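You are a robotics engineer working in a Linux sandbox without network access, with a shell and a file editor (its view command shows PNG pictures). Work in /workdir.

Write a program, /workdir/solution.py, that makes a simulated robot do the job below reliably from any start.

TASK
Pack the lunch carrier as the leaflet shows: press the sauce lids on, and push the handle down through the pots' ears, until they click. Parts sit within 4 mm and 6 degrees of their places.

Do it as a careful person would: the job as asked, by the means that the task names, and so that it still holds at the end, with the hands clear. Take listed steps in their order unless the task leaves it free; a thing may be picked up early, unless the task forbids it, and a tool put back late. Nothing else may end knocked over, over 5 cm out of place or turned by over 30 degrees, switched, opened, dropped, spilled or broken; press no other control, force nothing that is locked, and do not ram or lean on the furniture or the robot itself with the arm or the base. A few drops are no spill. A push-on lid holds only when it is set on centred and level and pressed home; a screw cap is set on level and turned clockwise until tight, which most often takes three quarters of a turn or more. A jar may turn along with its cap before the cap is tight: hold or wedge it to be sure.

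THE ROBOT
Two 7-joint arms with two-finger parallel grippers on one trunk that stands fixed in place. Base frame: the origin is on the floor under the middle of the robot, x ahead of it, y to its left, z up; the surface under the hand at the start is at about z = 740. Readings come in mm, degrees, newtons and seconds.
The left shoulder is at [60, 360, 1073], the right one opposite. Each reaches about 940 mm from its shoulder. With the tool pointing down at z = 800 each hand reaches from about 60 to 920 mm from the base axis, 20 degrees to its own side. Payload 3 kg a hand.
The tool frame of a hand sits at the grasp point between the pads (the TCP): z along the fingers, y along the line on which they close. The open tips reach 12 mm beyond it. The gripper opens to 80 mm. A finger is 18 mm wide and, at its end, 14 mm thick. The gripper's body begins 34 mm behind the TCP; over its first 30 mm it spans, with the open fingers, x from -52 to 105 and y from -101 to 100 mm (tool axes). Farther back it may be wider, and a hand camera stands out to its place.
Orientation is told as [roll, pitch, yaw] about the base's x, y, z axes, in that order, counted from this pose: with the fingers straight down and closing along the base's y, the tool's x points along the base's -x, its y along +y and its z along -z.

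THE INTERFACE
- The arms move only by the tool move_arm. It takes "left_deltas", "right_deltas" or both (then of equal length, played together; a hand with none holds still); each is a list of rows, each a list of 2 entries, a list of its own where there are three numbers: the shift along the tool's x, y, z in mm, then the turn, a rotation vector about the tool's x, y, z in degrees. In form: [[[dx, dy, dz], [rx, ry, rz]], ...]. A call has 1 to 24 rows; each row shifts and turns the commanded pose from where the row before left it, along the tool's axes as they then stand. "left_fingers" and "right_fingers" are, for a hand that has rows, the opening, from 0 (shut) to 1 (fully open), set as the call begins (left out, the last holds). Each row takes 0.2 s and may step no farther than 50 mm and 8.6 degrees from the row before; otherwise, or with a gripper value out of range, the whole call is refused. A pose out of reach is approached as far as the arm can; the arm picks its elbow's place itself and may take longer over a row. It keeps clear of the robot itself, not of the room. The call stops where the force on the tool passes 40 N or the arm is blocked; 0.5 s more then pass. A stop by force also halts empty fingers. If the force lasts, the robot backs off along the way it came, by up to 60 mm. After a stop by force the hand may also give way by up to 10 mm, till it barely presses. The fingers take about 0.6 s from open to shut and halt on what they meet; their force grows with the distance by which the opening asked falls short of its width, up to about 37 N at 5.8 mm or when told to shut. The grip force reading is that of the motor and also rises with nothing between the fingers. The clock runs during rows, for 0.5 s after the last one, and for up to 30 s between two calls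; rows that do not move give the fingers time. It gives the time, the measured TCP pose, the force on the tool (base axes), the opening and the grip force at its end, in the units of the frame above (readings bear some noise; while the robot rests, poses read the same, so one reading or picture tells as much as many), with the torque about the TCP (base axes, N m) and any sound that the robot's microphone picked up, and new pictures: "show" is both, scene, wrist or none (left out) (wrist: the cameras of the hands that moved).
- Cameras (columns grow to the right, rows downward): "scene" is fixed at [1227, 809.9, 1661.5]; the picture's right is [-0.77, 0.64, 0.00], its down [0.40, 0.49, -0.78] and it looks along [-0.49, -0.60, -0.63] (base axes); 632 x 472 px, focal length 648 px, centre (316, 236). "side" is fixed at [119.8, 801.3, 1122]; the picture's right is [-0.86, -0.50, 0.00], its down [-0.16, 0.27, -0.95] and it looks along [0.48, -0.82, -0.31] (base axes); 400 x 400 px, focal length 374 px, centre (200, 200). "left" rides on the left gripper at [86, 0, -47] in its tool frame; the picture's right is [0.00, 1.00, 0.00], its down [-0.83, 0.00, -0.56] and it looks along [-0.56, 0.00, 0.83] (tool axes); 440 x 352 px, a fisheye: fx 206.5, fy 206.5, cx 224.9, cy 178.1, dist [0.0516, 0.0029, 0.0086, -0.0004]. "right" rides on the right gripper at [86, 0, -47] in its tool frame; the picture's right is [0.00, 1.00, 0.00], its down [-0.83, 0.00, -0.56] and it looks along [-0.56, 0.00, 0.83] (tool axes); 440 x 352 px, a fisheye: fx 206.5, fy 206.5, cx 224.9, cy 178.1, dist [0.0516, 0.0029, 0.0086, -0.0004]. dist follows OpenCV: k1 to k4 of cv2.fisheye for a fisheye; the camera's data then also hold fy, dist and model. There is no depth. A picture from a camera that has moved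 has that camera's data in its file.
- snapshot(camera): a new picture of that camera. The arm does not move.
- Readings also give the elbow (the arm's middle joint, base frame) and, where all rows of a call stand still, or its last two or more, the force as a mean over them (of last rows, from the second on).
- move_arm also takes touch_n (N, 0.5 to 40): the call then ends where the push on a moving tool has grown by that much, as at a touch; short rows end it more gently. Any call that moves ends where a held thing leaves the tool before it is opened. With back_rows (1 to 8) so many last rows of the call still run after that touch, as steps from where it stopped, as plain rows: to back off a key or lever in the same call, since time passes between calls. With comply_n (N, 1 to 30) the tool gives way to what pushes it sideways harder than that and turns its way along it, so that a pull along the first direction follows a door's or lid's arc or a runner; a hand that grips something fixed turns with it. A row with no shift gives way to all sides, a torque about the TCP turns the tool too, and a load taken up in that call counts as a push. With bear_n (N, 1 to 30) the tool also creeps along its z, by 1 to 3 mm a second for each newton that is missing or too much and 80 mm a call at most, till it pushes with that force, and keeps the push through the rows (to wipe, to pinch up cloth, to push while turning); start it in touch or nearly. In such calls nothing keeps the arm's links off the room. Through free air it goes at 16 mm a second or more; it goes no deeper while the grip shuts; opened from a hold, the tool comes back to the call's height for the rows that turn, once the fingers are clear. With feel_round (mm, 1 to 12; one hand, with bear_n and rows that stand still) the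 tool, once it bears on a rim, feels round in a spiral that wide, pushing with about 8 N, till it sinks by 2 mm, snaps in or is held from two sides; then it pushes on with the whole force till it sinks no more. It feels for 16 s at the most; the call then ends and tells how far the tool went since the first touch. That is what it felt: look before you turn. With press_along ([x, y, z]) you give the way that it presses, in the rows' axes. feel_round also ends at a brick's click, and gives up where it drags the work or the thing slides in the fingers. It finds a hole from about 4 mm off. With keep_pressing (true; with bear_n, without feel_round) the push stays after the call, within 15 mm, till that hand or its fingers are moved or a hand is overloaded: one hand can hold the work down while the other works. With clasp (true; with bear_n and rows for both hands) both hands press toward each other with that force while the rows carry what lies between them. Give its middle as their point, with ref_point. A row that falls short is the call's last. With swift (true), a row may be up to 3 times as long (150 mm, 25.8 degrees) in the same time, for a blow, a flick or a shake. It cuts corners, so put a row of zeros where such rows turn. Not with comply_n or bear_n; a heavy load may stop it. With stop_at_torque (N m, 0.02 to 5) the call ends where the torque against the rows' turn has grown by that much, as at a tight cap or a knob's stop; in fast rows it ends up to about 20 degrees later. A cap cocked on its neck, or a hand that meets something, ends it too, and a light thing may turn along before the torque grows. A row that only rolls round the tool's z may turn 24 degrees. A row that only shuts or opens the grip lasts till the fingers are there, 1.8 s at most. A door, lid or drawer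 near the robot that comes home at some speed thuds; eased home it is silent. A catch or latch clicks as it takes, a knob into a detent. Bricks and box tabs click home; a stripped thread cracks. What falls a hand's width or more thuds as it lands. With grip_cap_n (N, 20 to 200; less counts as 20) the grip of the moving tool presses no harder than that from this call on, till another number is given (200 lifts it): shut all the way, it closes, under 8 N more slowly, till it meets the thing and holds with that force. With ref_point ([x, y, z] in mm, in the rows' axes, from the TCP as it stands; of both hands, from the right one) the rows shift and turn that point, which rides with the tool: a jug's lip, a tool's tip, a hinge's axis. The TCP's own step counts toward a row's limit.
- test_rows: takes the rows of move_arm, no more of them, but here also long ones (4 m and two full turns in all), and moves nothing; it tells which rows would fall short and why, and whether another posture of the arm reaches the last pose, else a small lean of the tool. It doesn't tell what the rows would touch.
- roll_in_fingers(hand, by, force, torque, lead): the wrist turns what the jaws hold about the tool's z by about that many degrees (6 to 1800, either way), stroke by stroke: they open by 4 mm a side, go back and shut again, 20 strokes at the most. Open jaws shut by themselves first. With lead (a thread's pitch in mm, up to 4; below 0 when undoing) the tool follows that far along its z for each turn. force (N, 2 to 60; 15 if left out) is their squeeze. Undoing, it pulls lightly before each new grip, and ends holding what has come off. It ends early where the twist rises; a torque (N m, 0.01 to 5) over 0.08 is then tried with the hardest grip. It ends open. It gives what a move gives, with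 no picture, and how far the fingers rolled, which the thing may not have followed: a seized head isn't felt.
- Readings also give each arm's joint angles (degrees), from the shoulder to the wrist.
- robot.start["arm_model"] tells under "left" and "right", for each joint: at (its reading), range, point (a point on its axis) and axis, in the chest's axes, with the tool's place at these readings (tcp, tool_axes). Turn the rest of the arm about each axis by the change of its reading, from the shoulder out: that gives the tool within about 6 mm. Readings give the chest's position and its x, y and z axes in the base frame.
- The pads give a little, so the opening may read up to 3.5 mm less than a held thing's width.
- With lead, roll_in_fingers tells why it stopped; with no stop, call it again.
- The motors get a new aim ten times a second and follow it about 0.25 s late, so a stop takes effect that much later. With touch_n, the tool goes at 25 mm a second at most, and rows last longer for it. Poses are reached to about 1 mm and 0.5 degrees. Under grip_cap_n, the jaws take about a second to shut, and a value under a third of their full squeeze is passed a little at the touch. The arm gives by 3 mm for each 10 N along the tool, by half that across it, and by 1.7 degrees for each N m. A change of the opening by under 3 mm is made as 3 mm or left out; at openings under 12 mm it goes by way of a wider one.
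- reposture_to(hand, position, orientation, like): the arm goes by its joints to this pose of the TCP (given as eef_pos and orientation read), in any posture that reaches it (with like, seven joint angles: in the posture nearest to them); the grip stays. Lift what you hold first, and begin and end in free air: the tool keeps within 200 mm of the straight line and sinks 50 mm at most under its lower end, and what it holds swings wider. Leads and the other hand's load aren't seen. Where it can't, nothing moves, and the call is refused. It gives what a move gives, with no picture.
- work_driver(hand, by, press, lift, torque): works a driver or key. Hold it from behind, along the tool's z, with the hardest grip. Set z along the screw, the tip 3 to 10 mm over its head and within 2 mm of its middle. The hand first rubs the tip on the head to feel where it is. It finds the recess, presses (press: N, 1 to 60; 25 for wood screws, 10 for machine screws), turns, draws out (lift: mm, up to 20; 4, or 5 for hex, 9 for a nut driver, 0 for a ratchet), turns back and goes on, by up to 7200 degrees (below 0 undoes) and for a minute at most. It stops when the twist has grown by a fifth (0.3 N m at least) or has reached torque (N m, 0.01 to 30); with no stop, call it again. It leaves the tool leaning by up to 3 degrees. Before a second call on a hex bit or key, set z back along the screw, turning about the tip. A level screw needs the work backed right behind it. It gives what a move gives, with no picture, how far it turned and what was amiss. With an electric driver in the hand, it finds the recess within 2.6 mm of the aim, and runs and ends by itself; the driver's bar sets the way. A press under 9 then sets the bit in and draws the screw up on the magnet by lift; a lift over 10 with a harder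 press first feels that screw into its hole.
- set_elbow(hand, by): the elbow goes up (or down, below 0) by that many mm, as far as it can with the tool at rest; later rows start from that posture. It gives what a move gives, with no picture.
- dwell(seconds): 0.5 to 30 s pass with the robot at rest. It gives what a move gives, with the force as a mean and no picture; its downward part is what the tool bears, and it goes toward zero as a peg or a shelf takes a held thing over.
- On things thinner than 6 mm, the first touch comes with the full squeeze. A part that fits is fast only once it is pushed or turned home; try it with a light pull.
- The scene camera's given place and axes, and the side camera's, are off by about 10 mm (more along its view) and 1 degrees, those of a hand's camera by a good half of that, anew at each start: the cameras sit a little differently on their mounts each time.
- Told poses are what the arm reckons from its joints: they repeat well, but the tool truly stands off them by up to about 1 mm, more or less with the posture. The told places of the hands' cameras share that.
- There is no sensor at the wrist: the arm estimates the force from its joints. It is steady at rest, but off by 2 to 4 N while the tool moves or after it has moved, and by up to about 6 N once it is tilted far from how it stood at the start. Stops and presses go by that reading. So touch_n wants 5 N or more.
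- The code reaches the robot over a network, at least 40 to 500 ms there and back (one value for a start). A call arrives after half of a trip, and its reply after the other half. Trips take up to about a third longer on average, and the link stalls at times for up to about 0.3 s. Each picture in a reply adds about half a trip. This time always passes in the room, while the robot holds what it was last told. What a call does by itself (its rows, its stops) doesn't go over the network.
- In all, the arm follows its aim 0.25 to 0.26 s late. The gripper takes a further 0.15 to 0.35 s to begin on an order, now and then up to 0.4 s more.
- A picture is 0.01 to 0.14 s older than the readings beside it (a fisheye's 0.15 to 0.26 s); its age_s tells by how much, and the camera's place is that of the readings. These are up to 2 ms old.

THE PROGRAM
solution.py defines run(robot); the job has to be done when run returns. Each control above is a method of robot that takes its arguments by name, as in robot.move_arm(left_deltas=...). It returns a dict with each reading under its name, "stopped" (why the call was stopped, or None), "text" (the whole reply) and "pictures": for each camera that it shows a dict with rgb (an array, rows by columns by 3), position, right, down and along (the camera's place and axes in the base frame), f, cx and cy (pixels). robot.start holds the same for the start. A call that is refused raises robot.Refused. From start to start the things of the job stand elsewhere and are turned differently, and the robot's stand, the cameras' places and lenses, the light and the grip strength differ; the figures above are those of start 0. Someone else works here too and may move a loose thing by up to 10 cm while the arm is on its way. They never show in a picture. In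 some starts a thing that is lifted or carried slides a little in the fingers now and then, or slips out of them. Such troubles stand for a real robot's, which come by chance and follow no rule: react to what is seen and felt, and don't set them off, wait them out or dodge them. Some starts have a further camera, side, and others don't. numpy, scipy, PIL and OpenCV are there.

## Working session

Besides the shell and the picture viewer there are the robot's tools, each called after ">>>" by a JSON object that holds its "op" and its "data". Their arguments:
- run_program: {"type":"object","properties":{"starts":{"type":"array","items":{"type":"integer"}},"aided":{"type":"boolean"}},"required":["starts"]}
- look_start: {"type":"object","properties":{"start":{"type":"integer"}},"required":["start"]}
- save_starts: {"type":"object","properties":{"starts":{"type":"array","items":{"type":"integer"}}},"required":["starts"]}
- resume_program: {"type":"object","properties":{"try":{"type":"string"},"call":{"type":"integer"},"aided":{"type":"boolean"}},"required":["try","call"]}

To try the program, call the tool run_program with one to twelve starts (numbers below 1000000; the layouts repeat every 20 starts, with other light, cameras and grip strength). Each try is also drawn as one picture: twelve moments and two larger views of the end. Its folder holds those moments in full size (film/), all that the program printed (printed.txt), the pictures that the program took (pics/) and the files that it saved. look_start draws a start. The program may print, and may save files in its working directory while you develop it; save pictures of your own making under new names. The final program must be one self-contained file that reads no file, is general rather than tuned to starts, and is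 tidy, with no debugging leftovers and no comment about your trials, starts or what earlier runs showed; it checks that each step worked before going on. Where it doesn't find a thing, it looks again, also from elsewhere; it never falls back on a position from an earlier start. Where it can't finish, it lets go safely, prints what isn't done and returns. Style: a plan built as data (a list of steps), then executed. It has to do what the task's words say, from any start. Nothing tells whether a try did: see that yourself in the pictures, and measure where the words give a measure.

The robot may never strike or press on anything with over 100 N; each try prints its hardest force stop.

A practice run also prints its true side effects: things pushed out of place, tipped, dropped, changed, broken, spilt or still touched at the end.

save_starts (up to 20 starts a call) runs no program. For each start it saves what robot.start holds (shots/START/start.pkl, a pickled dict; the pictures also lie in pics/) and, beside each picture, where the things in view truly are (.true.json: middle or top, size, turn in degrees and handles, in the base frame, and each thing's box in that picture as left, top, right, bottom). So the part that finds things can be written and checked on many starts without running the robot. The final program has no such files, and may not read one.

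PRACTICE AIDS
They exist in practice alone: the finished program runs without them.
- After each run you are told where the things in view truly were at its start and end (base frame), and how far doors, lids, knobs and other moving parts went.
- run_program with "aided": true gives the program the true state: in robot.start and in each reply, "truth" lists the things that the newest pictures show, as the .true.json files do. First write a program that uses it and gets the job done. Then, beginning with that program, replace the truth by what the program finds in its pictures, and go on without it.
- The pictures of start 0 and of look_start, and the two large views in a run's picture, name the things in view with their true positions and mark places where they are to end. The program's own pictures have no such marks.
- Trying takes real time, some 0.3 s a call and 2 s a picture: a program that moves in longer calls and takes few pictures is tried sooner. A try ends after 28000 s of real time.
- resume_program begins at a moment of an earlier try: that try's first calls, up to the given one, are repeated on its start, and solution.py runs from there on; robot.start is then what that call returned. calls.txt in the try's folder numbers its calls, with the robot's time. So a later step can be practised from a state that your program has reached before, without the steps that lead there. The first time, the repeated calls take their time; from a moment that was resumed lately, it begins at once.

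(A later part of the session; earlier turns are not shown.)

```bash
cd /workdir/dev; L=/workdir/runs/026_start605/log.txt; n=$(grep -n 'TAG take.*handle' $L | head -1 | cut -d: -f1); tail -n +$((n-12)) $L | cut -c1-175 | sed 's/stopped in row \([0-9]*\).*/STOP\1/' | head -110
```

```text
   #386 l t729 n7   [644.6, -152.8, 953.7] [-0.1, 0.0, -90.2] F [1.3, -0.7, -1.1] g 23.8 30.9
   #387 l t730 n2   [644.6, -152.6, 930.0] [-0.1, -0.1, -90.1] F [2.4, -0.2, -1.2] g 23.8 31.8
   #388 l t732 n9  {'touch_n': 7} [644.6, -152.7, 907.8] [0.0, 0.0, -90.2] F [2.1, -0.9, 0.9] g 23.8 30.8
LOWER short -1.2 end [ 644.5 -152.1  882.8]y-90.0t0.2 is [ 644.6 -152.5  881.5]y-90.0t0.2
THREAD True calls 3 is [ 644.6 -152.5  881.5]y-90.0t0.2
   #389 l t734 n5  {'fingers': 0.36} [644.6, -152.7, 907.7] [0.0, 0.0, -90.2] F [2.2, -0.9, 1.1] g 28.7 0.1
   #390 l t736 n6   [644.5, -152.4, 952.3] [0.0, 0.0, -90.2] F [1.8, -0.6, 0.2] g 28.7 0.1
TAG inspect red lid
   #391 l t740 n15   [579.9, -169.3, 1012.0] [0.1, 18.2, -164.6] F [1.7, 0.9, -1.9] g 28.7 0.0
   #392 l t740 n1  {'show': 'wrist'} [580.1, -169.5, 1011.8] [0.1, 18.2, -165.0] F [1.6, 0.8, -1.9] g 28.7 0.0
CHECK red lid err [-0.6 -0.2  0. ]y0.0t0.0 agree 0.90 shift [ 0.9 -0.1] | true-est [ 0.3 -0.3 -0.3] tilt 0
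STATE 392
TAG take right cost 26 handle[ 680.2 -486.8  756. ]y89.7t90.0 pick [ 658.6 -414.2  764.5]rpy[ 0. 35. -0.] put [636.1 -79.6 922.3]rpy[  0. -55.  -0.]
   #393 l t746 n24   [484.1, 492.0, 1038.7] [0.1, -0.7, -6.9] F [1.5, -1.5, 0.1] g 28.7 0.1
   #394 l t747 n2   [479.5, 520.3, 1040.1] [-0.1, 0.1, 0.0] F [1.5, -1.1, -0.8] g 28.7 0.0
   #395 r t750 n10  {'fingers': 0.27} [655.9, -414.7, 893.0] [-0.2, 35.7, -0.8] F [-1.5, -0.4, -0.4] g 21.1 0.2 J [-16  45  17  78 -12  95   3]
   #396 r t750 n1  {'show': 'wrist'} [655.9, -414.8, 893.0] [-0.2, 35.6, -0.9] F [-1.4, -0.6, -0.8] g 21.1 0.0 J [-17  45  17  78 -12  95   3]
   #397 r t752 n6   [682.4, -413.7, 797.4] [0.1, 35.0, -0.2] F [-1.0, 0.4, 0.3] g 21.1 0.1 J [-14  58  15  68 -13  90   2]
   #398 r t753 n1  {'show': 'wrist'} [682.5, -413.8, 797.6] [0.1, 34.9, -0.2] F [-0.9, 0.4, 0.3] g 21.1 0.0 J [-14  58  15  68 -13  90   2]
   #399 r t754 n1   [671.3, -413.3, 781.6] [0.0, 34.8, 0.4] F [0.4, 2.1, -0.3] g 21.1 0.1 J [-14  58  14  72 -14  87   2]
   #400 r t756 n8  {'touch_n': 7} [659.7, -413.0, 764.0] [0.1, 34.9, 0.3] F [-0.4, 0.0, -0.3] g 21.1 0.0 J [-15  57  14  76 -14  84   3]
   #401 r t758 n5  {'grip_cap_n': 200, 'fingers': 0.0} [659.7, -412.9, 764.1] [0.1, 34.8, 0.3] F [-0.5, 0.1, -0.1] g 2.6 31.0 J [-15  57  14  76 -14  84   3]
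   #402 r t760 n6   [659.3, -413.2, 788.6] [0.2, 34.9, 0.4] F [-0.2, 0.7, -3.0] g 2.6 30.4 J [-15  54  15  77 -13  85   2]
TOOK True handle[ 680.8 -485.2  756. ]y90.0t90.0
TAG set handle
   #403 r t764 n17   [636.2, -129.0, 982.1] [-0.2, -0.3, 0.1] F [0.9, -1.3, -1.0] g 2.6 31.0
   #404 r t765 n1  {'show': 'wrist'} [636.5, -129.5, 983.1] [-0.2, -0.3, 0.0] F [1.4, -1.2, -1.1] g 2.6 30.3
HOLD handle slide 0.0 agree 0.78 used False
FOLLOW True red lid[ 644.8 -152.6  882.8]y-90.0t0.2 moved [0.2 0.1] 0.0 agree 0.77 | true-est [ 0.1 -0.4 -0.3] tilt 0
   #405 r t768 n12   [636.3, -79.6, 1077.8] [-0.4, -55.0, 0.4] F [-1.1, -2.4, -0.9] g 2.6 31.7 J [  8   5  18 123 -90  22 104]
   #406 r t770 n2   [636.4, -79.9, 1053.2] [-0.4, -55.0, 0.3] F [-0.9, 0.7, 1.4] g 2.6 31.0 J [  8   7  17 123 -96  22 110]
   #407 r t773 n15   [636.7, -79.6, 999.6] [-0.2, -55.0, 0.2] F [-0.6, 1.1, -0.3] g 2.6 30.8 J [ -10   15   38  123 -108   29  119]
   #408 r t775 n6  {'fingers': 0.1} [636.8, -80.1, 984.1] [-0.1, -55.0, 0.1] F [-0.7, -0.9, -0.7] g 7.3 0.3 J [ -22   20   51  123 -113   34  119]
DROPPED handle [ 644.8 -152.6 1005. ]y89.9t0.2
   #409 r t777 n6  {'show': 'scene'} [636.8, -80.1, 984.1] [-0.1, -55.0, 0.1] F [-0.7, -0.9, -0.5] g 7.3 0.3 J [ -22   20   51  123 -113   34  119]
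LANDED []
   #410 r t779 n4  {'fingers': 0} [636.8, -80.2, 983.9] [0.0, -54.9, 0.0] F [-0.6, -0.7, 0.3] g 2.0 30.7 J [ -22   20   51  123 -113   34  119]
LOWER short 60.7 end [ 644.9 -152.   944.2]y90.0t0.2 is [ 644.8 -152.7 1004.7]y89.9t0.3
   #411 r t780 n3   [636.2, -77.5, 988.3] [-0.2, -55.0, 0.2] F [-1.4, -0.6, -1.6] g 2.0 31.5 J [ -22   20   51  123 -112   34  118]
   #412 r t783 n20  {'touch_n': 7} [637.1, -77.5, 946.5] [0.0, -55.0, -0.1] F [-1.2, -1.3, 0.1] g 2.0 31.5 J [ -29   32   60  124 -121   44  119] STOP15
   #413 r t785 n3   [637.1, -76.1, 949.6] [-0.7, -54.7, 0.9] F [-1.0, -1.9, -0.6] g 2.0 30.6 J [ -29   32   60  124 -120   44  118]
   #414 r t787 n10  {'touch_n': 7} [636.1, -74.0, 941.8] [-0.8, -54.7, 1.1] F [-1.4, -1.1, 0.9] g 2.0 30.9 J [ -29   33   60  124 -121   45  118] STOP6
   #415 r t788 n4   [637.3, -81.0, 944.9] [-0.1, -54.9, 0.0] F [-1.8, 1.9, -0.9] g 2.0 31.1 J [ -30   32   61  124 -121   44  119]
   #416 r t789 n9  {'touch_n': 7} [636.6, -80.0, 944.0] [-0.3, -55.0, 0.2] F [-1.5, 0.7, 0.9] g 2.0 31.1 J [ -30   33   61  124 -121   44  119] STOP4
   #417 r t790 n3   [636.1, -78.3, 947.2] [-0.3, -54.9, 0.2] F [0.0, -1.6, -0.7] g 2.0 31.1 J [ -30   32   61  124 -120   44  118]
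   #418 r t792 n10  {'touch_n': 7} [635.0, -77.2, 942.2] [-0.5, -55.0, 0.4] F [-1.9, 0.3, 2.0] g 2.0 31.2 J [ -30   34   62  124 -122   46  119] STOP5
   #419 r t794 n4   [638.7, -77.9, 945.2] [-0.2, -54.8, 0.1] F [-3.5, -0.3, -1.6] g 2.0 31.1 J [ -30   34   62  124 -121   45  118]
   #420 r t795 n9  {'touch_n': 7} [638.6, -78.1, 943.0] [-0.3, -55.2, 0.2] F [-0.9, 0.2, 1.1] g 2.0 30.9 J [ -30   34   62  124 -122   46  118] STOP4
   #421 r t796 n4   [638.4, -75.2, 946.3] [-0.8, -54.7, 0.8] F [-0.9, -2.9, -1.7] g 2.0 31.0 J [ -30   34   62  123 -120   45  117]
   #422 r t798 n9  {'touch_n': 7} [636.1, -71.6, 939.7] [-0.1, -54.9, 0.5] F [-2.5, -0.5, 1.0] g 2.0 31.2 J [ -29   34   61  124 -122   46  119] STOP6
   #423 r t800 n8   [637.0, -81.0, 944.0] [-0.4, -54.8, 0.2] F [-1.3, 2.1, 1.3] g 2.0 30.9 J [ -30   33   61  124 -121   45  118]
   #424 r t802 n9  {'touch_n': 7} [635.8, -80.3, 942.9] [-0.2, -55.2, 0.2] F [-2.4, 0.6, 4.1] g 2.0 30.7 J [ -30   33   61  124 -122   45  119] STOP5
   #425 r t804 n4   [634.5, -79.6, 944.4] [-0.4, -54.5, 0.3] F [-0.8, -1.2, -0.2] g 2.0 30.8 J [ -30   33   62  124 -121   44  118]
   #426 r t805 n9  {'touch_n': 7} [633.6, -77.9, 941.8] [-0.4, -54.6, 0.4] F [-2.8, 0.6, 1.7] g 2.0 30.7 J [ -30   33   61  124 -121   45  119] STOP5
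   #427 r t806 n4   [640.5, -78.4, 944.3] [-0.3, -54.5, 0.3] F [-4.9, 0.2, -0.4] g 2.0 31.2 J [ -30   34   61  123 -121   44  118]
   #428 r t808 n9  {'touch_n': 7} [641.1, -78.6, 943.1] [-0.4, -54.9, 0.4] F [-1.3, -0.6, 0.2] g 2.0 31.1 J [ -29   34   61  123 -121   45  118] STOP4
THREAD False calls 24 is [ 649.2 -151.   964.2]y90.0t0.2
   #429 r t812 n19   [637.3, -130.2, 982.5] [0.0, 0.0, 0.4] F [-1.2, -0.7, -1.0] g 2.0 31.3
   #430 r t813 n1  {'show': 'wrist'} [637.2, -130.2, 982.0] [0.0, 0.0, 0.3] F [-0.9, -0.5, -1.4] g 2.0 31.2
HOLD handle slide 0.0 agree 0.32 used False
FOLLOW True red lid[ 649.7 -150.2  882.8]y-90.0t0.2 moved [4.9 2.4] 0.0 agree 0.81 | true-est [-0.8  0.2 -0.3] tilt 0
   #431 r t814 n2   [637.3, -129.5, 1052.7] [0.0, 0.0, 0.3] F [0.3, -0.2, -2.2] g 2.0 31.0
   #432 r t815 n1  {'show': 'wrist'} [637.2, -129.5, 1052.4] [0.0, 0.0, 0.3] F [0.6, -0.4, -2.0] g 2.0 30.7
HOLD handle slide 0.0 agree 0.37 used False
FOLLOW True red lid[ 649.7 -150.2  882.8]y-95.0t0.2 moved [4.9 2.3] -5.0 agree 0.85 | true-est [-0.8  0.2 -0.3] tilt 0
   #433 r t818 n11   [647.9, -77.5, 1077.2] [-0.4, -54.6, -4.5] F [0.5, -1.4, -1.3] g 2.0 31.6 J [-37  15  68 120 -93  37 103]
   #434 r t820 n2   [648.4, -77.2, 1052.0] [-0.5, -54.6, -4.5] F [-0.8, -0.5, -0.7] g 2.0 30.7 J [-34  19  66 121 -98  39 107]
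   #435 r t821 n24  {'touch_n': 7} [648.6, -77.3, 1050.2] [-0.7, -54.9, -4.2] F [-0.1, -0.7, 1.3] g 2.0 31.0 J [-33  19  66 121 -99  40 107] STOP4
LOWER short 127.1 end [ 649.8 -149.7  944.2]y85.0t0.2 is [ 650.5 -150.1 1071.5]y85.1t0.3
   #436 r t822 n3   [647.7, -74.0, 1053.8] [-0.2, -54.8, -5.0] F [-0.1, -1.9, -2.0] g 2.0 31.1 J [-33  19  66 121 -98  40 107]
   #437 r t824 n24  {'touch_n': 7} [648.0, -73.8, 1050.4] [-0.3, -54.8, -4.9] F [-0.2, -0.4, 1.4] g 2.0 30.9 J [-33  19  65 121 -98  40 107] STOP4
   #438 r t825 n4   [648.2, -79.9, 1053.6] [-0.1, -54.7, -5.1] F [-0.6, 1.0, 0.3] g 2.0 31.2 J [-34  18  66 121 -98  39 107]
   #439 r t827 n24  {'touch_n': 7} [648.0, -78.0, 1048.3] [-0.3, -55.1, -4.6] F [-0.7, 0.8, 1.5] g 2.0 30.8 J [ -33   19   65  121 -100   39  108] STOP5
   #440 r t828 n3   [645.7, -78.5, 1051.4] [0.1, -54.6, -4.9] F [0.0, -0.7, 0.1] g 2.0 30.5 J [-34  18  65 121 -98  38 107]
   #441 r t833 n24  {'touch_n': 7} [645.2, -77.4, 964.3] [0.0, -54.7, -4.8] F [-1.5, -0.6, 2.5] g 2.0 31.1 J [ -25   29   58  122 -113   45  118]
   #442 r t835 n12  {'touch_n': 7} [645.3, -78.5, 951.8] [0.2, -54.7, -5.0] F [-0.5, -1.1, -0.9] g 2.0 30.9 J [ -26   32   59  122 -116   47  119] STOP5
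   #443 r t836 n4   [646.0, -74.6, 955.6] [-0.7, -54.7, -4.5] F [-0.9, -1.4, -0.9] g 2.0 31.0 J [ -26   31   59  122 -114   47  118]
   #444 r t838 n12  {'touch_n': 7} [645.9, -73.8, 941.9] [-0.7, -54.7, -4.3] F [-1.9, -0.2, 1.3] g 2.0 31.5 J [ -26   35   60  122 -117   50  118] STOP7
   #445 r t840 n4   [646.1, -78.5, 945.9] [-0.4, -54.7, -4.6] F [-2.8, 1.9, 0.4] g 2.0 31.0 J [ -28   34   61  122 -117   49  118]
   #446 r t841 n9  {'touch_n': 7} [645.1, -78.5, 943.8] [-0.7, -54.9, -4.4] F [-1.3, 0.7, 0.6] g 2.0 31.5 J [ -28   35   62  122 -118   50  118] STOP4
   #447 r t842 n3   [644.6, -77.4, 947.2] [0.2, -54.9, -5.1] F [0.1, -0.6, -0.9] g 2.0 31.0 J [ -29   35   62  122 -118   50  118]
   #448 r t844 n10  {'touch_n': 7} [644.6, -76.5, 943.3] [0.1, -54.9, -5.1] F [-1.4, -0.5, 2.6] g 2.0 30.8 J [ -28   35   62  122 -118   50  119] STOP4
   #449 r t845 n3   [647.2, -77.2, 947.1] [0.3, -54.8, -5.2] F [-3.4, -0.8, -0.6] g 2.0 30.8 J [ -28   35   62  122 -118   50  118]
   #450 r t847 n10  {'touch_n': 7} [647.4, -76.9, 943.2] [0.1, -54.9, -5.1] F [-1.9, -0.1, 2.2] g 2.0 31.0 J [ -28   36   61  122 -118   50  118] STOP5
   #451 r t848 n4   [646.5, -73.7, 946.7] [-0.9, -55.1, -4.4] F [-1.3, -3.3, -0.5] g 2.0 31.3 J [ -27   35   61  122 -117   51  118]
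   #452 r t850 n9  {'touch_n': 7} [645.3, -71.9, 939.8] [-0.8, -55.2, -4.2] F [-1.8, 0.7, 1.9] g 2.0 31.2 J [ -27   36   61  122 -118   51  118] STOP6
   #453 r t851 n3   [648.0, -72.1, 943.6] [-0.6, -54.6, -4.6] F [-2.3, -2.7, -0.7] g 2.0 30.5 J [ -27   36   61  121 -117   51  118]
   #454 r t853 n9  {'touch_n': 7} [647.3, -70.8, 940.1] [-0.6, -54.8, -4.3] F [-3.1, 0.6, 2.0] g 2.0 31.1 J [ -26   36   60  121 -118   51  118] STOP5
   #455 r t854 n4   [646.5, -75.7, 943.5] [-0.4, -54.8, -4.6] F [-1.5, 0.3, 0.3] g 2.0 31.3 J [ -27   35   61  122 -118   50  118]
   #456 r t856 n9  {'touch_n': 7} [645.2, -74.4, 941.7] [-0.4, -54.7, -4.4] F [-3.0, 1.6, 3.7] g 2.0 31.3 J [ -27   35   61  122 -118   50  118] STOP5
   #457 r t857 n3   [645.4, -74.0, 944.7] [0.3, -54.8, -5.3] F [-1.0, -1.3, -1.3] g 2.0 31.4 J [ -27   35   61  122 -117   50  119]
   #458 r t858 n9  {'touch_n': 7} [644.2, -72.8, 940.7] [0.3, -54.9, -5.2] F [-0.8, 0.6, 2.6] g 2.0 31.5 J [ -27   36   61  122 -118   51  119] STOP5
   #459 r t860 n4   [648.9, -73.5, 944.1] [-0.7, -54.9, -4.5] F [-2.7, 0.4, -0.6] g 2.0 31.2 J [ -27   36   61  121 -117   51  118]
   #460 r t861 n9  {'touch_n': 7} [648.5, -73.1, 941.4] [-0.8, -55.0, -4.4] F [-2.7, 0.6, 2.5] g 2.0 31.1 J [ -27   36   61  121 -118   51  118] STOP5
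   #461 r t863 n4   [648.1, -70.1, 944.5] [0.1, -54.7, -5.3] F [0.3, -2.2, 0.1] g 2.0 31.2 J [ -27   36   61  121 -117   51  118]
   #462 r t864 n9  {'touch_n': 7} [647.2, -69.2, 938.9] [-0.1, -55.0, -5.1] F [-1.1, -1.1, 3.5] g 2.0 31.0 J [ -26   36   60  121 -118   51  119] STOP5
   #463 r t866 n4   [646.2, -76.4, 943.0] [-0.2, -54.9, -4.6] F [-0.5, 1.5, 0.4] g 2.0 30.2 J [ -27   35   61  122 -118   50  118]
   #464 r t867 n8  {'touch_n': 7} [645.1, -75.3, 941.8] [-0.4, -55.0, -4.3] F [-2.6, 1.7, 1.7] g 2.0 30.6 J [ -27   35   61  122 -118   50  119] STOP4
   #465 r t869 n4   [643.6, -74.4, 944.7] [0.1, -54.5, -5.1] F [-0.4, -1.6, -0.9] g 2.0 30.8 J [ -27   34   61  122 -117   50  118]
   #466 r t870 n9  {'touch_n': 7} [642.1, -72.6, 939.8] [-0.1, -54.9, -5.2] F [-1.0, -1.6, 0.2] g 2.0 31.5 J [ -26   35   60  122 -118   51  119] STOP5
   #467 r t872 n8   [650.4, -73.7, 943.3] [-0.6, -54.5, -4.2] F [-3.8, 0.3, 0.0] g 2.0 31.4 J [ -26   35   60  121 -117   50  117]
   #468 r t874 n9  {'touch_n': 7} [650.6, -72.9, 941.4] [-0.9, -55.0, -3.9] F [-1.4, -0.7, 3.4] g 2.0 30.8 J [ -26   36   60  121 -118   50  118] STOP5
THREAD False calls 36 is [ 652.7 -145.6  962.9]y85.3t0.3
   #469 r t879 n19   [649.1, -127.2, 982.0] [0.3, 0.4, -4.7] F [-0.1, -0.7, -0.9] g 2.0 30.9
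   #470 r t880 n1  {'show': 'wrist'} [649.4, -127.5, 982.2] [0.3, 0.4, -4.8] F [0.1, -0.4, -1.1] g 2.0 31.1
HOLD handle slide 0.0 agree 0.30 used False
FOLLOW True red lid[ 652.8 -148.7  882.8]y-95.0t0.2 moved [3.1 1.5] 0.0 agree 0.82 | true-est [-0.9 -0.3 -0.3] tilt 0
   #471 r t881 n2   [649.2, -127.4, 1052.2] [0.2, 0.4, -4.8] F [-0.3, 0.4, -1.8] g 2.0 31.0
   #472 r t882 n1  {'show': 'wrist'} [649.0, -127.6, 1052.3] [0.3, 0.4, -4.8] F [-0.2, 0.3, -0.8] g 2.0 31.4
HOLD handle slide 0.0 agree 0.34 used False
```

```bash
cd /workdir/dev; sh() { L=/workdir/runs/026_start$1/log.txt; n=$(grep -n "DROPPED $2" $L | head -1 | cut -d: -f1); tail -n +$n $L | sed 's/  */ /g; s/stopped in row \([0-9]*\).*/STOP\1/' | grep -v "show': 'wrist\|'fingers': 1.0" | cut -c1-${4:-170} | head -$3; }; sh 608 green 50; echo =======; sh 607 potato 90
```

```text
DROPPED green pot [ 643.6 -268.9 858.7]y91.1t0.2
 #280 r t614 n6 {'show': 'scene'} [580.5, -258.0, 900.7] [-0.1, 0.2, 79.8] F [0.7, 1.0, -0.5] g 7.3 0.1
LANDED [('green carrier pot', [641.0, -271.0, 865.0], 2)]
 #281 r t616 n4 {'fingers': 0} [580.3, -258.1, 899.7] [-0.1, 0.0, 79.6] F [0.6, 1.6, -0.8] g 1.3 34.1
PRINT the green pot onto the yellow one: the right hand did not arrive: the held thing left the tool (staged)
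TAG aside [ 516. -102. 748.]y0.0t0.0
 #282 r t621 n18 [532.2, -27.4, 898.1] [0.7, -0.9, -11.1] F [0.7, 0.2, 4.7] g 1.4 33.8 stops so far: 1, the hardest at 55 N STOP18
PRINT the green pot onto the yellow one: the right hand did not arrive: STOP18
TAG aside [ 516. -102. 748.]y0.0t0.0
 #283 r t622 n2 [533.9, -22.1, 898.0] [1.7, -1.5, -11.0] F [0.9, 0.2, 4.2] g 1.4 33.5 stops so far: 2, the hardest at 55 N STOP2
PRINT the green pot onto the yellow one: the right hand did not arrive: STOP2
TAG aside [ 516. -102. 748.]y0.0t0.0
 #284 r t624 n2 [535.3, -17.9, 896.1] [2.0, -1.9, -10.9] F [0.4, 0.1, 4.1] g 1.5 34.3 stops so far: 3, the hardest at 55 N STOP2
PRINT the green pot onto the yellow one: the right hand did not arrive: STOP2
TAG aside [ 516. -102. 748.]y0.0t0.0
 #285 r t625 n2 [527.7, -40.5, 834.2] [-0.1, -0.1, -11.3] F [-0.6, -2.0, 3.2] g 4.2 33.8 stops so far: 3, the hardest at 55 N
 #286 r t626 n2 [532.4, -34.5, 827.9] [-1.0, -0.8, -10.7] F [6.4, 6.7, 36.7] g 4.6 34.1 stops so far: 3, the hardest at 55 N
PRINT the green pot onto the yellow one: the right hand did not arrive: out of reach
 #287 r t630 n5 {'fingers': 0.13} [534.8, -34.3, 832.3] [-1.4, -1.1, -10.9] F [0.8, 0.9, -1.5] g 10.6 0.3 stops so far: 3, the hardest at 55 N
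 #288 r t632 n7 [526.7, -40.3, 852.5] [0.2, 0.4, -11.2] F [0.0, 0.2, -1.0] g 10.6 0.0 stops so far: 3, the hardest at 55 N
TAG survey green pot
 #295 r t646 n7 [479.6, -519.4, 1039.8] [0.0, -0.1, 0.0] F [0.0, 0.9, -1.4] g 79.7 0.0 stops so far: 3, the hardest at 55 N
 #302 l t664 n9 [479.5, 519.8, 1039.8] [0.0, 0.0, 0.0] F [-0.2, 2.3, -1.0] g 79.9 0.0 stops so far: 3, the hardest at 55 N
 #303 r t668 n13 [676.3, -281.4, 921.8] [-0.2, 17.8, -60.0] F [0.7, 0.4, -0.2] g 79.7 0.0 stops so far: 3, the hardest at 55 N
 #305 r t671 n6 [677.4, -371.0, 921.7] [0.0, 17.8, -59.9] F [1.2, 0.1, -1.1] g 79.7 0.0 stops so far: 3, the hardest at 55 N
FOLLOW False yellow pot[ 643.1 -268.3 792.9]y90.8t0.0 moved [0. 0.] 0.0 agree 0.02 | true-est [-130.1 141.3 -19.9] tilt 28 yaw 88.2
 #315 r t690 n6 [479.5, -519.7, 1039.6] [-0.1, 0.0, -0.1] F [-0.7, 0.4, -0.7] g 79.7 0.0 stops so far: 3, the hardest at 55 N
 #322 l t707 n7 [479.5, 520.1, 1039.3] [0.0, 0.0, 0.0] F [-0.5, 0.1, -0.7] g 79.9 0.1 stops so far: 3, the hardest at 55 N
 #323 r t711 n13 [675.9, -280.9, 922.0] [0.0, 17.9, -59.8] F [-0.8, 0.7, -0.4] g 79.7 0.1 stops so far: 3, the hardest at 55 N
 #325 r t714 n6 [677.5, -371.2, 921.5] [0.1, 18.0, -60.1] F [0.9, 1.0, 0.5] g 79.7 0.1 stops so far: 3, the hardest at 55 N
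FOLLOW False yellow pot[ 643.1 -268.3 792.9]y90.8t0.0 moved [0. 0.] 0.0 agree 0.02 | true-est [-130.1 141.3 -19.9] tilt 28 yaw 88.2
 #335 r t734 n11 [479.7, -519.5, 1039.8] [0.0, -0.1, 0.1] F [-0.5, 0.7, -0.6] g 79.7 0.0 stops so far: 3, the hardest at 55 N
 #342 l t754 n10 [480.1, 519.5, 1039.9] [0.1, -0.1, -0.3] F [0.1, -0.6, -1.0] g 79.9 0.0 stops so far: 3, the hardest at 55 N
 #343 r t757 n13 [676.4, -280.3, 922.2] [0.1, 18.2, -59.9] F [0.8, 0.0, -1.6] g 79.7 0.1 stops so far: 3, the hardest at 55 N
 #345 r t761 n6 [676.9, -371.0, 921.8] [0.3, 18.2, -59.9] F [-0.3, 0.7, -0.5] g 79.7 0.1 stops so far: 3, the hardest at 55 N
FOLLOW False yellow pot[ 643.1 -268.3 792.9]y90.8t0.0 moved [0. 0.] 0.0 agree 0.01 | true-est [-130.1 141.3 -19.9] tilt 28 yaw 88.2
PRINT Not done: the green pot onto the yellow one; a sauce cup into each ring of the green pot; a lid pressed onto each sauce cup; the red lid onto the green pot; the han
 #348 r t766 n7 [684.3, -383.4, 964.7] [0.3, 18.2, -59.9] F [0.3, 0.1, -0.1] g 79.7 0.1 stops so far: 3, the hardest at 55 N
 #349 r t770 n13 [479.7, -519.2, 1040.2] [-0.2, -0.2, 0.0] F [0.5, 1.5, -0.4] g 79.7 0.0 stops so far: 3, the hardest at 55 N
 #350 l t771 n1 [480.5, 519.9, 1039.7] [0.1, 0.0, -0.2] F [-1.9, 0.3, -1.3] g 79.9 0.0 stops so far: 3, the hardest at 55 N
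cpu 36.8
=======
DROPPED potato [659.6 -65.2 841.4]y57.4t0.6
 #108 r t256 n6 {'show': 'scene'} [662.7, -60.8, 866.0] [0.3, 6.5, 57.4] F [1.1, -0.9, -1.0] g 42.3 0.1
LANDED [('boiled potato', [807.0, -174.0, 759.0], 46), ('boiled potato', [776.0, -390.0, 757.0], 2), ('boiled potato', [668.0, -22.0, 769.0], 0), ('boiled potato', [611.0
 #109 r t260 n4 {'fingers': 0} [662.7, -60.9, 866.0] [0.3, 6.5, 57.4] F [1.1, -0.8, -1.2] g 0.0 1.3
PRINT a potato into each quarter of the blue pot: the right hand did not arrive: the held thing left the tool (staged)
 #110 r t262 n5 {'fingers': 0.07} [662.7, -60.9, 866.0] [0.3, 6.5, 57.4] F [1.0, -1.0, -1.1] g 6.1 0.0
 #111 r t264 n7 [665.7, -56.6, 910.9] [0.3, 6.4, 57.4] F [0.7, -0.6, -1.8] g 6.1 0.0
TAG survey potato
 #118 r t280 n7 [479.8, -519.7, 1040.0] [-0.1, -0.1, -0.1] F [1.6, -0.1, -0.8] g 80.0 0.0
FOLLOW True blue pot[640.6 -49.8 747.8]y90.0t0.1 moved [-0.2 0.2] 0.0 agree 0.67 | true-est [-0.6 -0.2 0.2] tilt 0 yaw -0.0
FOLLOW True blue pot[640.5 -49.8 747.8]y90.0t0.1 moved [-0. 0.] 0.0 agree 0.67 | true-est [-0.6 -0.2 0.2] tilt 0 yaw -0.0
 #125 l t298 n9 [479.7, 519.7, 1040.5] [-0.1, 0.0, 0.1] F [1.1, 0.0, 0.8] g 80.0 0.0
 #134 r t317 n6 [479.6, -519.4, 1039.7] [-0.2, -0.1, 0.0] F [0.4, 0.0, -1.2] g 80.0 0.1
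FOLLOW True blue pot[640.8 -49.9 747.8]y90.0t0.1 moved [ 0.2 -0.1] 0.0 agree 0.67 | true-est [-0.8 -0.1 0.2] tilt 0 yaw -0.0
FOLLOW True blue pot[640.8 -49.9 747.8]y90.0t0.1 moved [ 0. -0.] 0.0 agree 0.67 | true-est [-0.8 -0.1 0.2] tilt 0 yaw -0.0
SCENE yellow pot[683.2 125.7 748.2]y90.0t0.1 green pot[474.3 105.8 748.3]y80.2t0.1 red lid[693. 331.3 747.7]y0.0t0.1 handle[ 679.8 -385.9 756. ]y90.0t90.0 potato[ 808.8 -
STATE 140
TAG take right cost 43 potato[ 775.4 -391. 739.8]y0.0t0.0 pick [ 780.4 -391. 764.3]rpy[0. 7. 0.] put [617.4 -73.3 776.9]rpy[ 0. 7. 45.]
 #141 l t336 n7 [479.4, 520.3, 1040.0] [-0.1, 0.1, 0.1] F [-0.2, -0.8, 0.2] g 80.0 0.1
 #142 r t340 n12 {'fingers': 0.6} [780.1, -390.5, 895.0] [0.0, 6.9, -0.2] F [0.8, -1.3, -0.4] g 49.9 0.0
 #144 r t343 n6 [785.7, -390.2, 804.6] [0.0, 6.9, -0.2] F [1.2, -0.1, -0.7] g 49.9 0.1
 #146 r t346 n1 [783.5, -389.5, 785.4] [0.0, 6.8, 0.3] F [1.1, 0.3, -0.3] g 49.9 0.1
 #147 r t348 n8 {'touch_n': 7} [781.0, -390.3, 764.2] [0.0, 7.0, 0.2] F [0.6, -0.7, -0.8] g 49.9 0.0
 #148 r t351 n5 {'grip_cap_n': 20.0, 'fingers': 0.0} [781.0, -390.3, 764.1] [0.0, 7.0, 0.2] F [0.7, -0.7, -0.9] g 37.1 17.1
 #149 r t353 n6 [781.0, -390.2, 789.1] [0.0, 7.0, 0.2] F [0.6, 0.6, -1.6] g 37.1 17.4
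TOOK True potato[ 775.7 -390.4 740.1]y-0.0t0.0 | true-est [ 0.3 0.4 25.5] tilt 2
TAG set potato
 #150 r t356 n13 [653.0, -37.1, 875.0] [0.1, 7.1, 45.1] F [0.9, 0.0, -1.5] g 37.1 17.1
HOLD potato slide 0.0 agree 0.82 used False | true-est [0.6 0.2 0.5] tilt 2
FOLLOW True blue pot[640.5 -49.9 747.8]y90.0t0.1 moved [-0.3 -0. ] 0.0 agree 0.86 | true-est [-0.5 -0.1 0.2] tilt 0 yaw -0.0
 #152 r t359 n3 [617.7, -73.6, 830.9] [0.1, 7.1, 45.0] F [0.3, -0.6, -0.5] g 37.1 17.3
 #153 r t361 n2 [616.9, -73.8, 806.1] [0.1, 7.1, 45.1] F [1.1, -0.9, -0.9] g 37.1 17.8
 #154 r t363 n8 {'touch_n': 7} [617.4, -73.6, 786.4] [0.1, 7.1, 45.1] F [0.8, -0.1, -1.4] g 37.1 17.4
LOWER short -0.1 end [613.5 -76.9 752.4]y45.0t0.1 is [613.6 -77.4 762.3]y44.9t0.1
THREAD True calls 3 is [613.6 -77.4 762.3]y44.9t0.1
 #155 r t366 n5 {'fingers': 0.53} [617.3, -73.6, 786.3] [0.1, 7.1, 45.1] F [0.6, -0.2, -1.1] g 42.3 0.0
 #156 r t368 n6 [622.0, -69.5, 831.0] [0.1, 7.1, 45.1] F [0.9, 0.4, -1.6] g 42.3 0.0
TAG inspect potato
 #157 r t369 n2 [661.3, -29.9, 876.0] [0.2, 18.1, 45.0] F [1.1, -1.0, -1.9] g 42.3 0.1
FOLLOW True blue pot[640.7 -49.9 747.8]y90.0t0.1 moved [ 0.3 -0. ] 0.0 agree 0.90 | true-est [-0.8 -0.1 0.2] tilt 0 yaw -0.0
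CHECK potato err [-0.7 -0.1 0. ]y0.0t0.0 agree 0.88 shift [ 0.3 -0.5] | true-est [0.1 0.6 0.2] tilt 0
STATE 158
TAG take right cost 50 potato[ 808.8 -173.7 740.1]y-0.0t0.0 pick [ 803.8 -173.7 764.6]rpy[ 0. -7. -0.] put [664.3 -73.3 776.8]rpy[ -0. -7. -45.]
 #159 r t374 n12 {'fingers': 0.6} [804.6, -174.1, 895.0] [0.1, -6.9, 0.0] F [1.0, -0.6, -1.0] g 48.1 0.0
 #161 r t377 n6 [799.5, -172.9, 804.3] [0.0, -7.0, 0.1] F [1.0, 0.0, -1.0] g 48.1 0.0
 #163 r t380 n1 [801.5, -173.0, 785.6] [0.0, -7.0, 0.0] F [1.0, -0.8, -1.0] g 48.1 0.0
 #164 r t382 n8 {'touch_n': 7} [803.7, -173.5, 764.8] [0.0, -7.0, 0.1] F [1.1, -0.3, -0.6] g 48.1 0.1
 #165 r t385 n5 {'grip_cap_n': 20.0, 'fingers': 0.0} [803.7, -173.5, 764.8] [0.0, -7.0, 0.1] F [1.1, -0.4, -0.5] g 37.4 17.9
 #166 r t387 n6 [803.9, -172.9, 789.2] [0.0, -7.0, 0.1] F [1.4, 0.1, -2.3] g 37.4 17.4
TOOK True potato[ 809.1 -173.1 740.3]y-0.0t0.0 | true-est [-3.1 0.1 26.3] tilt 46
TAG set potato
 #167 r t390 n13 [664.2, -72.7, 837.0] [-0.1, -7.1, -44.9] F [1.3, -0.1, -0.6] g 37.4 17.3
HOLD potato slide 0.0 agree 0.61 used False | true-est [-2.8 1.7 2.6] tilt 47
FOLLOW True blue pot[640.9 -50. 747.8]y90.0t0.1 moved [ 0.2 -0.1] 0.0 agree 0.74 | true-est [-1. -0. 0.2] tilt 0 yaw -0.0
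 #169 r t393 n3 [664.4, -72.9, 831.5] [-0.2, -7.1, -44.9] F [1.3, -0.1, -0.7] g 37.4 18.0
 #170 r t395 n2 [664.0, -73.1, 806.1] [-0.2, -7.1, -44.9] F [1.2, -0.9, -1.2] g 37.4 17.7
 #171 r t397 n8 {'touch_n': 7} [664.4, -73.2, 786.6] [-0.2, -7.1, -44.9] F [1.1, -0.7, -1.0] g 37.4 17.5
LOWER short -0.2 end [668. -77. 752.3]y-45.0t0.1 is [668.2 -77.1 762.1]y-45.0t0.2
THREAD True calls 3 is [668.2 -77.1 762.1]y-45.0t0.2
 #172 r t399 n5 {'fingers': 0.53} [664.4, -73.2, 786.5] [-0.2, -7.1, -44.9] F [1.1, -0.8, -0.8] g 42.3 0.0
 #173 r t401 n6 [660.1, -69.3, 830.4] [-0.2, -7.1, -44.9] F [0.5, 0.4, -2.1] g 42.3 0.2
TAG inspect potato
 #174 r t404 n7 [716.1, -124.9, 875.8] [0.3, 17.8, -44.7] F [1.4, 0.3, -1.6] g 42.3 0.0
FOLLOW True blue pot[641.2 -50.2 747.8]y89.8t0.1 moved [ 0.2 -0.2] -0.2 agree 0.78 | true-est [-1.2 0.2 0.2] tilt 0 yaw 0.2
CHECK potato err [-3.9 -4.9 0. ]y-0.0t0.0 agree 0.83 shift [-0.1 -0.1] | true-est [-1.5 -0.3 2.4] tilt 22
PRINT a potato into each quarter of the blue pot: the potato sits 6 mm and 0 degrees off its place
 #176 r t408 n5 {'fingers': 0.6} [715.8, -124.7, 876.6] [0.0, 18.2, -44.9] F [1.5, 0.6, -1.1] g 48.4 0.1
 #177 r t410 n6 [726.0, -135.1, 918.7] [0.0, 18.2, -44.9] F [0.4, 0.5, -1.4] g 48.4 0.0
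TAG survey potato
 #184 r t424 n7 [479.6, -519.6, 1039.3] [-0.3, -0.2, -0.1] F [1.3, -1.0, -1.5] g 80.0 0.1
FOLLOW True blue pot[640.3 -49.2 747.8]y90.3t0.1 moved [-0.4 0.5] 0.5 agree 0.62 | true-est [-0.4 -0.8 0.2] tilt 0 yaw -0.3
 #191 l t444 n13 [687.6, 43.1, 875.7] [0.2, 18.1, 45.0] F [-0.5, 1.0, -1.0] g 80.0 0.0
 #193 l t447 n6 [687.9, -47.1, 876.1] [0.2, 18.1, 45.0] F [0.9, 2.2, -1.3] g 80.0 0.0
FOLLOW True blue pot[639.2 -48.6 747.8]y90.0t0.1 moved [-1.1 0.6] -0.2 agree 0.80 | true-est [ 0.7 -1.4 0.2] tilt 0 yaw -0.0
SCENE yellow pot[683.1 126.1 748. ]y90.0t0.1 green pot[473.9 106.1 747.9]y80.2t0.1 red lid[692.6 331.8 747.9]y-0.0t0.0 handle[ 679.5 -386.3 756. ]y89.6t90.0 corn slice[ 5
STATE 194
TAG inspect potato
 #195 l t450 n1 [717.2, -32.2, 876.7] [0.2, 18.3, 44.9] F [1.1, -1.4, 0.3] g 80.0 0.1
FOLLOW True blue pot[639.3 -48.4 747.8]y90.0t0.1 moved [0. 0.2] 0.0 agree 0.88 | true-est [ 0.7 -1.6 0.2] tilt 0 yaw -0.0
CHECK potato err [-4.1 -5. 1.5]y0.0t0.1 agree 0.92 shift [-0.5 0.1] | true-est [ 0.1 -1.6 0.9] tilt 22
PRINT a potato into each quarter of the blue pot: the potato sits 7 mm and 0 degrees off its place
 #198 l t455 n6 [727.4, -22.1, 919.5] [0.1, 18.1, 45.0] F [-0.2, 0.3, -2.5] g 80.0 0.0
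TAG survey potato
 #199 l t460 n19 [479.8, 520.5, 1039.5] [-0.2, -0.2, -0.1] F [1.4, 0.9, -0.7] g 80.0 0.2
 #206 r t475 n7 [480.2, -519.5, 1039.7] [0.0, -0.2, 0.1] F [0.9, 0.1, -1.5] g 80.0 0.0
FOLLOW True blue pot[639.8 -48.8 747.8]y90.0t0.1 moved [ 0.9 -0.5] 0.0 agree 0.62 | true-est [ 0.2 -1.2 0.2] tilt 0 yaw -0.0
 #213 l t495 n13 [687.3, 43.1, 876.8] [-0.1, 18.1, 44.7] F [1.2, 1.0, -1.1] g 80.0 0.0
 #215 l t499 n6 [686.9, -45.7, 875.9] [0.0, 18.2, 45.2] F [1.4, 1.4, -0.1] g 80.0 0.0
FOLLOW True blue pot[638.8 -48.4 747.8]y90.0t0.1 moved [-1. 0.4] 0.0 agree 0.79 | true-est [ 1.2 -1.6 0.2] tilt 0 yaw -0.0
 #217 l t505 n19 [479.1, 520.2, 1040.2] [-0.3, 0.0, 0.1] F [-0.7, -1.2, -0.2] g 80.0 0.0
```

```bash
cd /workdir/dev; sh() { L=/workdir/runs/026_start$1/log.txt; n=$(grep -n "$2" $L | head -1 | cut -d: -f1); tail -n +$n $L | sed 's/  */ /g; s/stopped in row \([0-9]*\).*/STOP\1/; s/stops so far.*N//' | grep -v "show': 'wrist\|'fingers': 1.0\|FOLLOW True\|^SCENE\|^STATE" | cut -c1-${4:-170} | head -$3; }; sh 607 '#217 ' 75
```

```text
 #217 l t505 n19 [479.1, 520.2, 1040.2] [-0.3, 0.0, 0.1] F [-0.7, -1.2, -0.2] g 80.0 0.0
 #226 r t524 n6 [479.8, -519.6, 1040.0] [0.0, -0.1, 0.1] F [1.2, -0.3, -1.1] g 80.0 0.2
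 #233 l t544 n14 [687.3, 44.1, 875.6] [0.3, 18.0, 45.2] F [-0.6, 2.5, -0.7] g 80.0 0.1
 #235 l t547 n6 [687.8, -46.6, 875.7] [0.2, 17.9, 45.1] F [3.0, 1.8, -0.2] g 80.0 0.0
TAG inspect potato
 #237 l t550 n1 [718.0, -32.2, 876.6] [0.2, 18.0, 45.1] F [0.3, 1.8, 0.7] g 80.0 0.0
CHECK potato err [-4.1 -5.1 1.7]y0.0t0.1 agree 0.91 shift [-0.9 0.2] | true-est [ 0.1 -1.8 0.7] tilt 22
TAG nudge right cost 100 potato[670.9 -79.2 753.9]y89.7t0.0 pick [674.5 -75.7 784.9]rpy[ 0. 7. 45.] put [662.4 -71.6 783.3]rpy[ 0. 7. 135.]
 #239 l t556 n19 [479.7, 520.3, 1038.0] [-0.1, -0.3, -0.1] F [2.4, 0.2, -0.3] g 80.0 0.0
 #240 r t561 n17 {'fingers': 0.54} [678.8, -71.2, 828.9] [-0.1, 7.2, 44.7] F [1.0, -1.4, -2.3] g 42.9 0.1
 #241 r t562 n1 [678.0, -74.6, 810.0] [-0.1, 7.2, 44.6] F [1.1, -0.8, 0.1] g 42.9 0.2  STOP1
PRINT a potato into each quarter of the blue pot: the right hand did not arrive: STOP1
 #242 r t564 n5 {'fingers': 0.61} [678.0, -74.6, 810.0] [-0.1, 7.1, 44.6] F [1.0, -0.6, -1.1] g 49.0 0.1 
 #243 r t566 n6 [682.2, -70.5, 854.2] [0.0, 7.2, 44.6] F [1.7, -0.8, -2.3] g 49.0 0.0 
TAG survey potato
 #250 r t581 n7 [480.3, -519.6, 1039.9] [0.0, -0.2, 0.0] F [2.5, -0.4, -1.9] g 80.0 0.1 
 #257 l t601 n13 [686.4, 43.7, 876.5] [0.2, 18.0, 45.1] F [0.0, 1.5, -1.4] g 80.0 0.0 
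 #259 l t604 n6 [686.7, -46.0, 876.8] [0.1, 17.9, 45.1] F [2.1, 0.3, -0.7] g 80.0 0.0 
 #261 l t610 n19 [480.2, 520.4, 1038.0] [-0.3, -0.1, -0.1] F [1.1, 1.1, -0.4] g 80.0 0.0 
 #270 r t629 n6 [480.4, -519.6, 1040.2] [-0.2, 0.0, -0.1] F [1.5, -0.9, -2.2] g 80.0 0.1 
 #277 l t649 n14 [687.5, 43.0, 876.6] [-0.1, 18.0, 45.0] F [0.0, 2.9, -1.2] g 80.0 0.0 
 #279 l t653 n6 [687.8, -45.7, 876.7] [-0.1, 18.0, 45.0] F [-1.2, 1.1, -1.0] g 80.0 0.0 
 #281 l t659 n19 [480.6, 520.0, 1039.5] [0.0, -0.2, -0.1] F [0.9, -0.4, -2.0] g 80.0 0.0 
 #290 r t678 n11 [479.8, -519.5, 1039.7] [0.0, -0.3, 0.0] F [2.3, -0.5, -1.8] g 80.0 0.0 
 #297 l t699 n13 [687.4, 43.3, 877.0] [0.2, 18.0, 45.1] F [0.8, 2.8, -0.6] g 80.0 0.0 
 #299 l t703 n6 [686.6, -46.9, 876.8] [-0.2, 18.0, 44.9] F [1.0, 1.8, -1.9] g 80.0 0.1 
TAG inspect potato
 #301 l t705 n1 [715.9, -30.4, 876.2] [-0.2, 18.0, 44.8] F [0.0, 1.2, -0.9] g 80.0 0.0 
CHECK potato err [-2.5 -3.5 1.6]y0.0t0.1 agree 0.94 shift [-1.1 0.4] | true-est [ 1.2 -1.5 0.7] tilt 30
TAG nudge left cost 101 potato[668.8 -77.5 753.9]y90.0t0.0 pick [665.2 -74. 784.9]rpy[ -0. -7. -45.] put [661.8 -71.5 783.3]rpy[ -0. -7. -45.]
 #303 l t711 n17 {'fingers': 0.54} [661.6, -69.9, 829.9] [-0.1, -7.0, -45.1] F [0.7, 3.0, -1.9] g 42.9 0.1 
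 #304 l t712 n1 [663.9, -72.7, 805.1] [-0.2, -7.0, -45.0] F [1.4, 0.1, 0.0] g 42.9 0.1 
 #305 l t715 n8 {'touch_n': 7} [665.5, -73.9, 785.2] [-0.2, -7.0, -45.0] F [1.4, 0.8, 1.1] g 42.9 0.0 
 #306 l t717 n5 {'grip_cap_n': 20.0, 'fingers': 0.0} [665.4, -73.9, 785.0] [-0.2, -7.0, -45.0] F [1.4, 0.8, 1.0] g 37.1 17.2 
 #307 l t719 n3 [661.8, -72.0, 786.4] [-0.2, -7.0, -45.0] F [1.8, -0.7, 0.3] g 37.1 18.2 
 #308 l t720 n1 {'touch_n': 7} [662.2, -72.3, 784.6] [-0.2, -7.0, -45.0] F [0.5, -0.5, 3.0] g 37.1 18.5 
 #309 l t722 n5 {'fingers': 0.53} [661.8, -71.7, 783.8] [-0.2, -7.0, -45.0] F [0.7, -0.7, -0.2] g 42.0 0.1 
 #310 l t725 n7 [658.6, -67.2, 828.4] [-0.2, -7.1, -45.0] F [0.1, 1.2, -1.2] g 42.0 0.0 
NUDGED
TAG inspect potato
 #311 l t729 n18 [607.6, -109.4, 876.9] [-0.1, 17.9, -150.0] F [-0.5, 1.2, -1.3] g 42.0 0.1 
CHECK potato err [0.3 0. 0. ]y-0.0t0.0 agree 0.93 shift [-1. 0.1] | true-est [-0.2 -1.5 2.3] tilt 30
TAG take left cost 5 yellow pot[682.2 126.8 748.1]y-90.0t0.1 pick [619.5 139.3 790.3]rpy[ -0. 0. -101.] put [576.6 -36.3 834.9]rpy[ -0. -0. -101.]
 #313 l t734 n12 {'fingers': 0.28} [619.9, 139.2, 920.6] [-0.2, 0.0, -101.3] F [0.6, -0.3, 0.3] g 21.2 0.0 
 #315 l t737 n6 [620.3, 139.1, 830.2] [-0.2, 0.0, -101.3] F [-0.2, 2.0, 1.2] g 21.2 0.0 
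 #317 l t740 n1 [620.1, 139.2, 810.3] [-0.3, 0.0, -101.3] F [1.4, 1.1, 1.2] g 21.2 0.0 
 #318 l t742 n7 {'touch_n': 7} [620.7, 138.3, 790.8] [-0.2, 0.0, -101.3] F [-0.3, -1.2, 1.3] g 21.2 0.1 
 #319 l t744 n5 {'grip_cap_n': 200, 'fingers': 0.0} [620.7, 138.4, 790.9] [-0.1, 0.0, -101.3] F [-0.5, -1.1, 1.3] g 1.7 30.4 
 #320 l t746 n6 [620.3, 139.3, 815.5] [-0.2, 0.1, -101.3] F [-0.1, 0.3, -3.6] g 1.7 29.8 
TOOK True yellow pot[682.5 126.3 748.2]y90.0t0.1 | true-est [-0.6 -0.3 23.8] tilt 0 yaw 0.0
TAG set yellow pot
 #321 l t750 n12 [646.5, -107.1, 894.7] [-0.1, 0.1, -101.3] F [0.3, 1.4, -3.7] g 1.7 30.3 
HOLD yellow pot slide 0.0 agree 0.62 used False | true-est [-0.3 -0.8 -0.4] tilt 0 yaw 0.0
 #323 l t752 n1 [641.4, -102.2, 894.1] [0.0, 0.1, -101.4] F [-0.5, 0.0, -1.4] g 1.7 29.9 
 #324 l t754 n6 {'fingers': 0.08} [581.2, -41.8, 881.3] [-0.1, 0.1, -101.3] F [1.0, 1.4, 0.2] g 7.2 0.1 
DROPPED yellow pot [644. -53.9 838.8]y90.0t0.1
 #325 l t756 n6 {'show': 'scene'} [581.2, -42.0, 881.3] [-0.1, 0.1, -101.3] F [1.2, 1.5, 0.1] g 7.2 0.0 
LANDED [('yellow carrier pot', [720.0, -142.0, 797.0], 27)]
 #326 l t759 n4 {'fingers': 0} [581.2, -42.0, 881.3] [-0.1, 0.1, -101.3] F [1.2, 1.4, 0.1] g 0.0 21.6 
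PRINT the yellow pot onto the blue one: the left hand did not arrive: the held thing left the tool (staged)
 #327 l t761 n5 {'fingers': 0.07} [581.2, -42.0, 881.3] [-0.1, 0.1, -101.3] F [1.2, 1.5, 0.0] g 6.1 0.1 
 #328 l t764 n7 [581.4, -41.8, 926.7] [-0.1, 0.2, -101.4] F [0.8, 1.4, -1.8] g 6.1 0.0 
TAG survey yellow pot
 #329 l t768 n18 [480.7, 521.2, 1038.6] [-0.2, 0.0, 0.1] F [0.6, -2.0, -0.7] g 6.1 0.0 
 #336 r t784 n7 [479.6, -518.8, 1039.5] [0.2, -0.2, 0.1] F [1.1, -1.3, -1.5] g 80.0 0.1 
TAG take right cost 10 yellow pot[ 721.2 -134.3 764.1]y-94.1t24.7 pick [ 668.9 -161.8 812.8]rpy[ 10. -23. 98.] put [577.3 -61.3 834.9]rpy[ 0. -0. 101.]
 #343 l t802 n9 [480.7, 519.9, 1040.1] [0.0, 0.2, 0.1] F [0.4, 0.5, -0.5] g 80.0 0.0 
 #344 r t807 n19 {'fingers': 0.28} [668.5, -160.6, 943.0] [10.4, -22.4, 97.9] F [0.9, -0.3, -0.3] g 22.0 0.0 
 #346 r t810 n6 [677.7, -174.7, 848.9] [10.4, -22.5, 97.9] F [1.0, -0.7, -1.6] g 22.0 0.0 
 #348 r t813 n1 [667.6, -173.6, 839.9] [8.8, -25.6, 103.0] F [1.9, -0.4, -1.3] g 22.0 0.0 J [-15 43 30 99 6 53 -99] 
 #349 r t815 n8 {'touch_n': 7} [662.2, -165.8, 822.3] [9.0, -25.6, 102.8] F [1.1, 0.0, -0.7] g 22.0 0.1 J [-14 44 30 100 6 51 -99] 
 #350 r t818 n5 {'grip_cap_n': 200, 'fingers': 0.0} [662.4, -166.2, 822.4] [9.1, -25.7, 102.7] F [1.3, -1.2, -0.6] g 1.7 29.5 J [-14 44 30 100 6 51 -99] 
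 #351 r t820 n6 [662.6, -166.2, 846.7] [9.2, -25.6, 102.7] F [1.6, -0.3, -3.9] g 1.7 30.5 J [-15 42 31 100 6 54 -98] 
TOOK True yellow pot[ 712.9 -132.3 774.9]y90.6t26.9 | true-est [-1.1 -0.2 23.8] tilt 28 yaw 0.4
TAG set yellow pot
```

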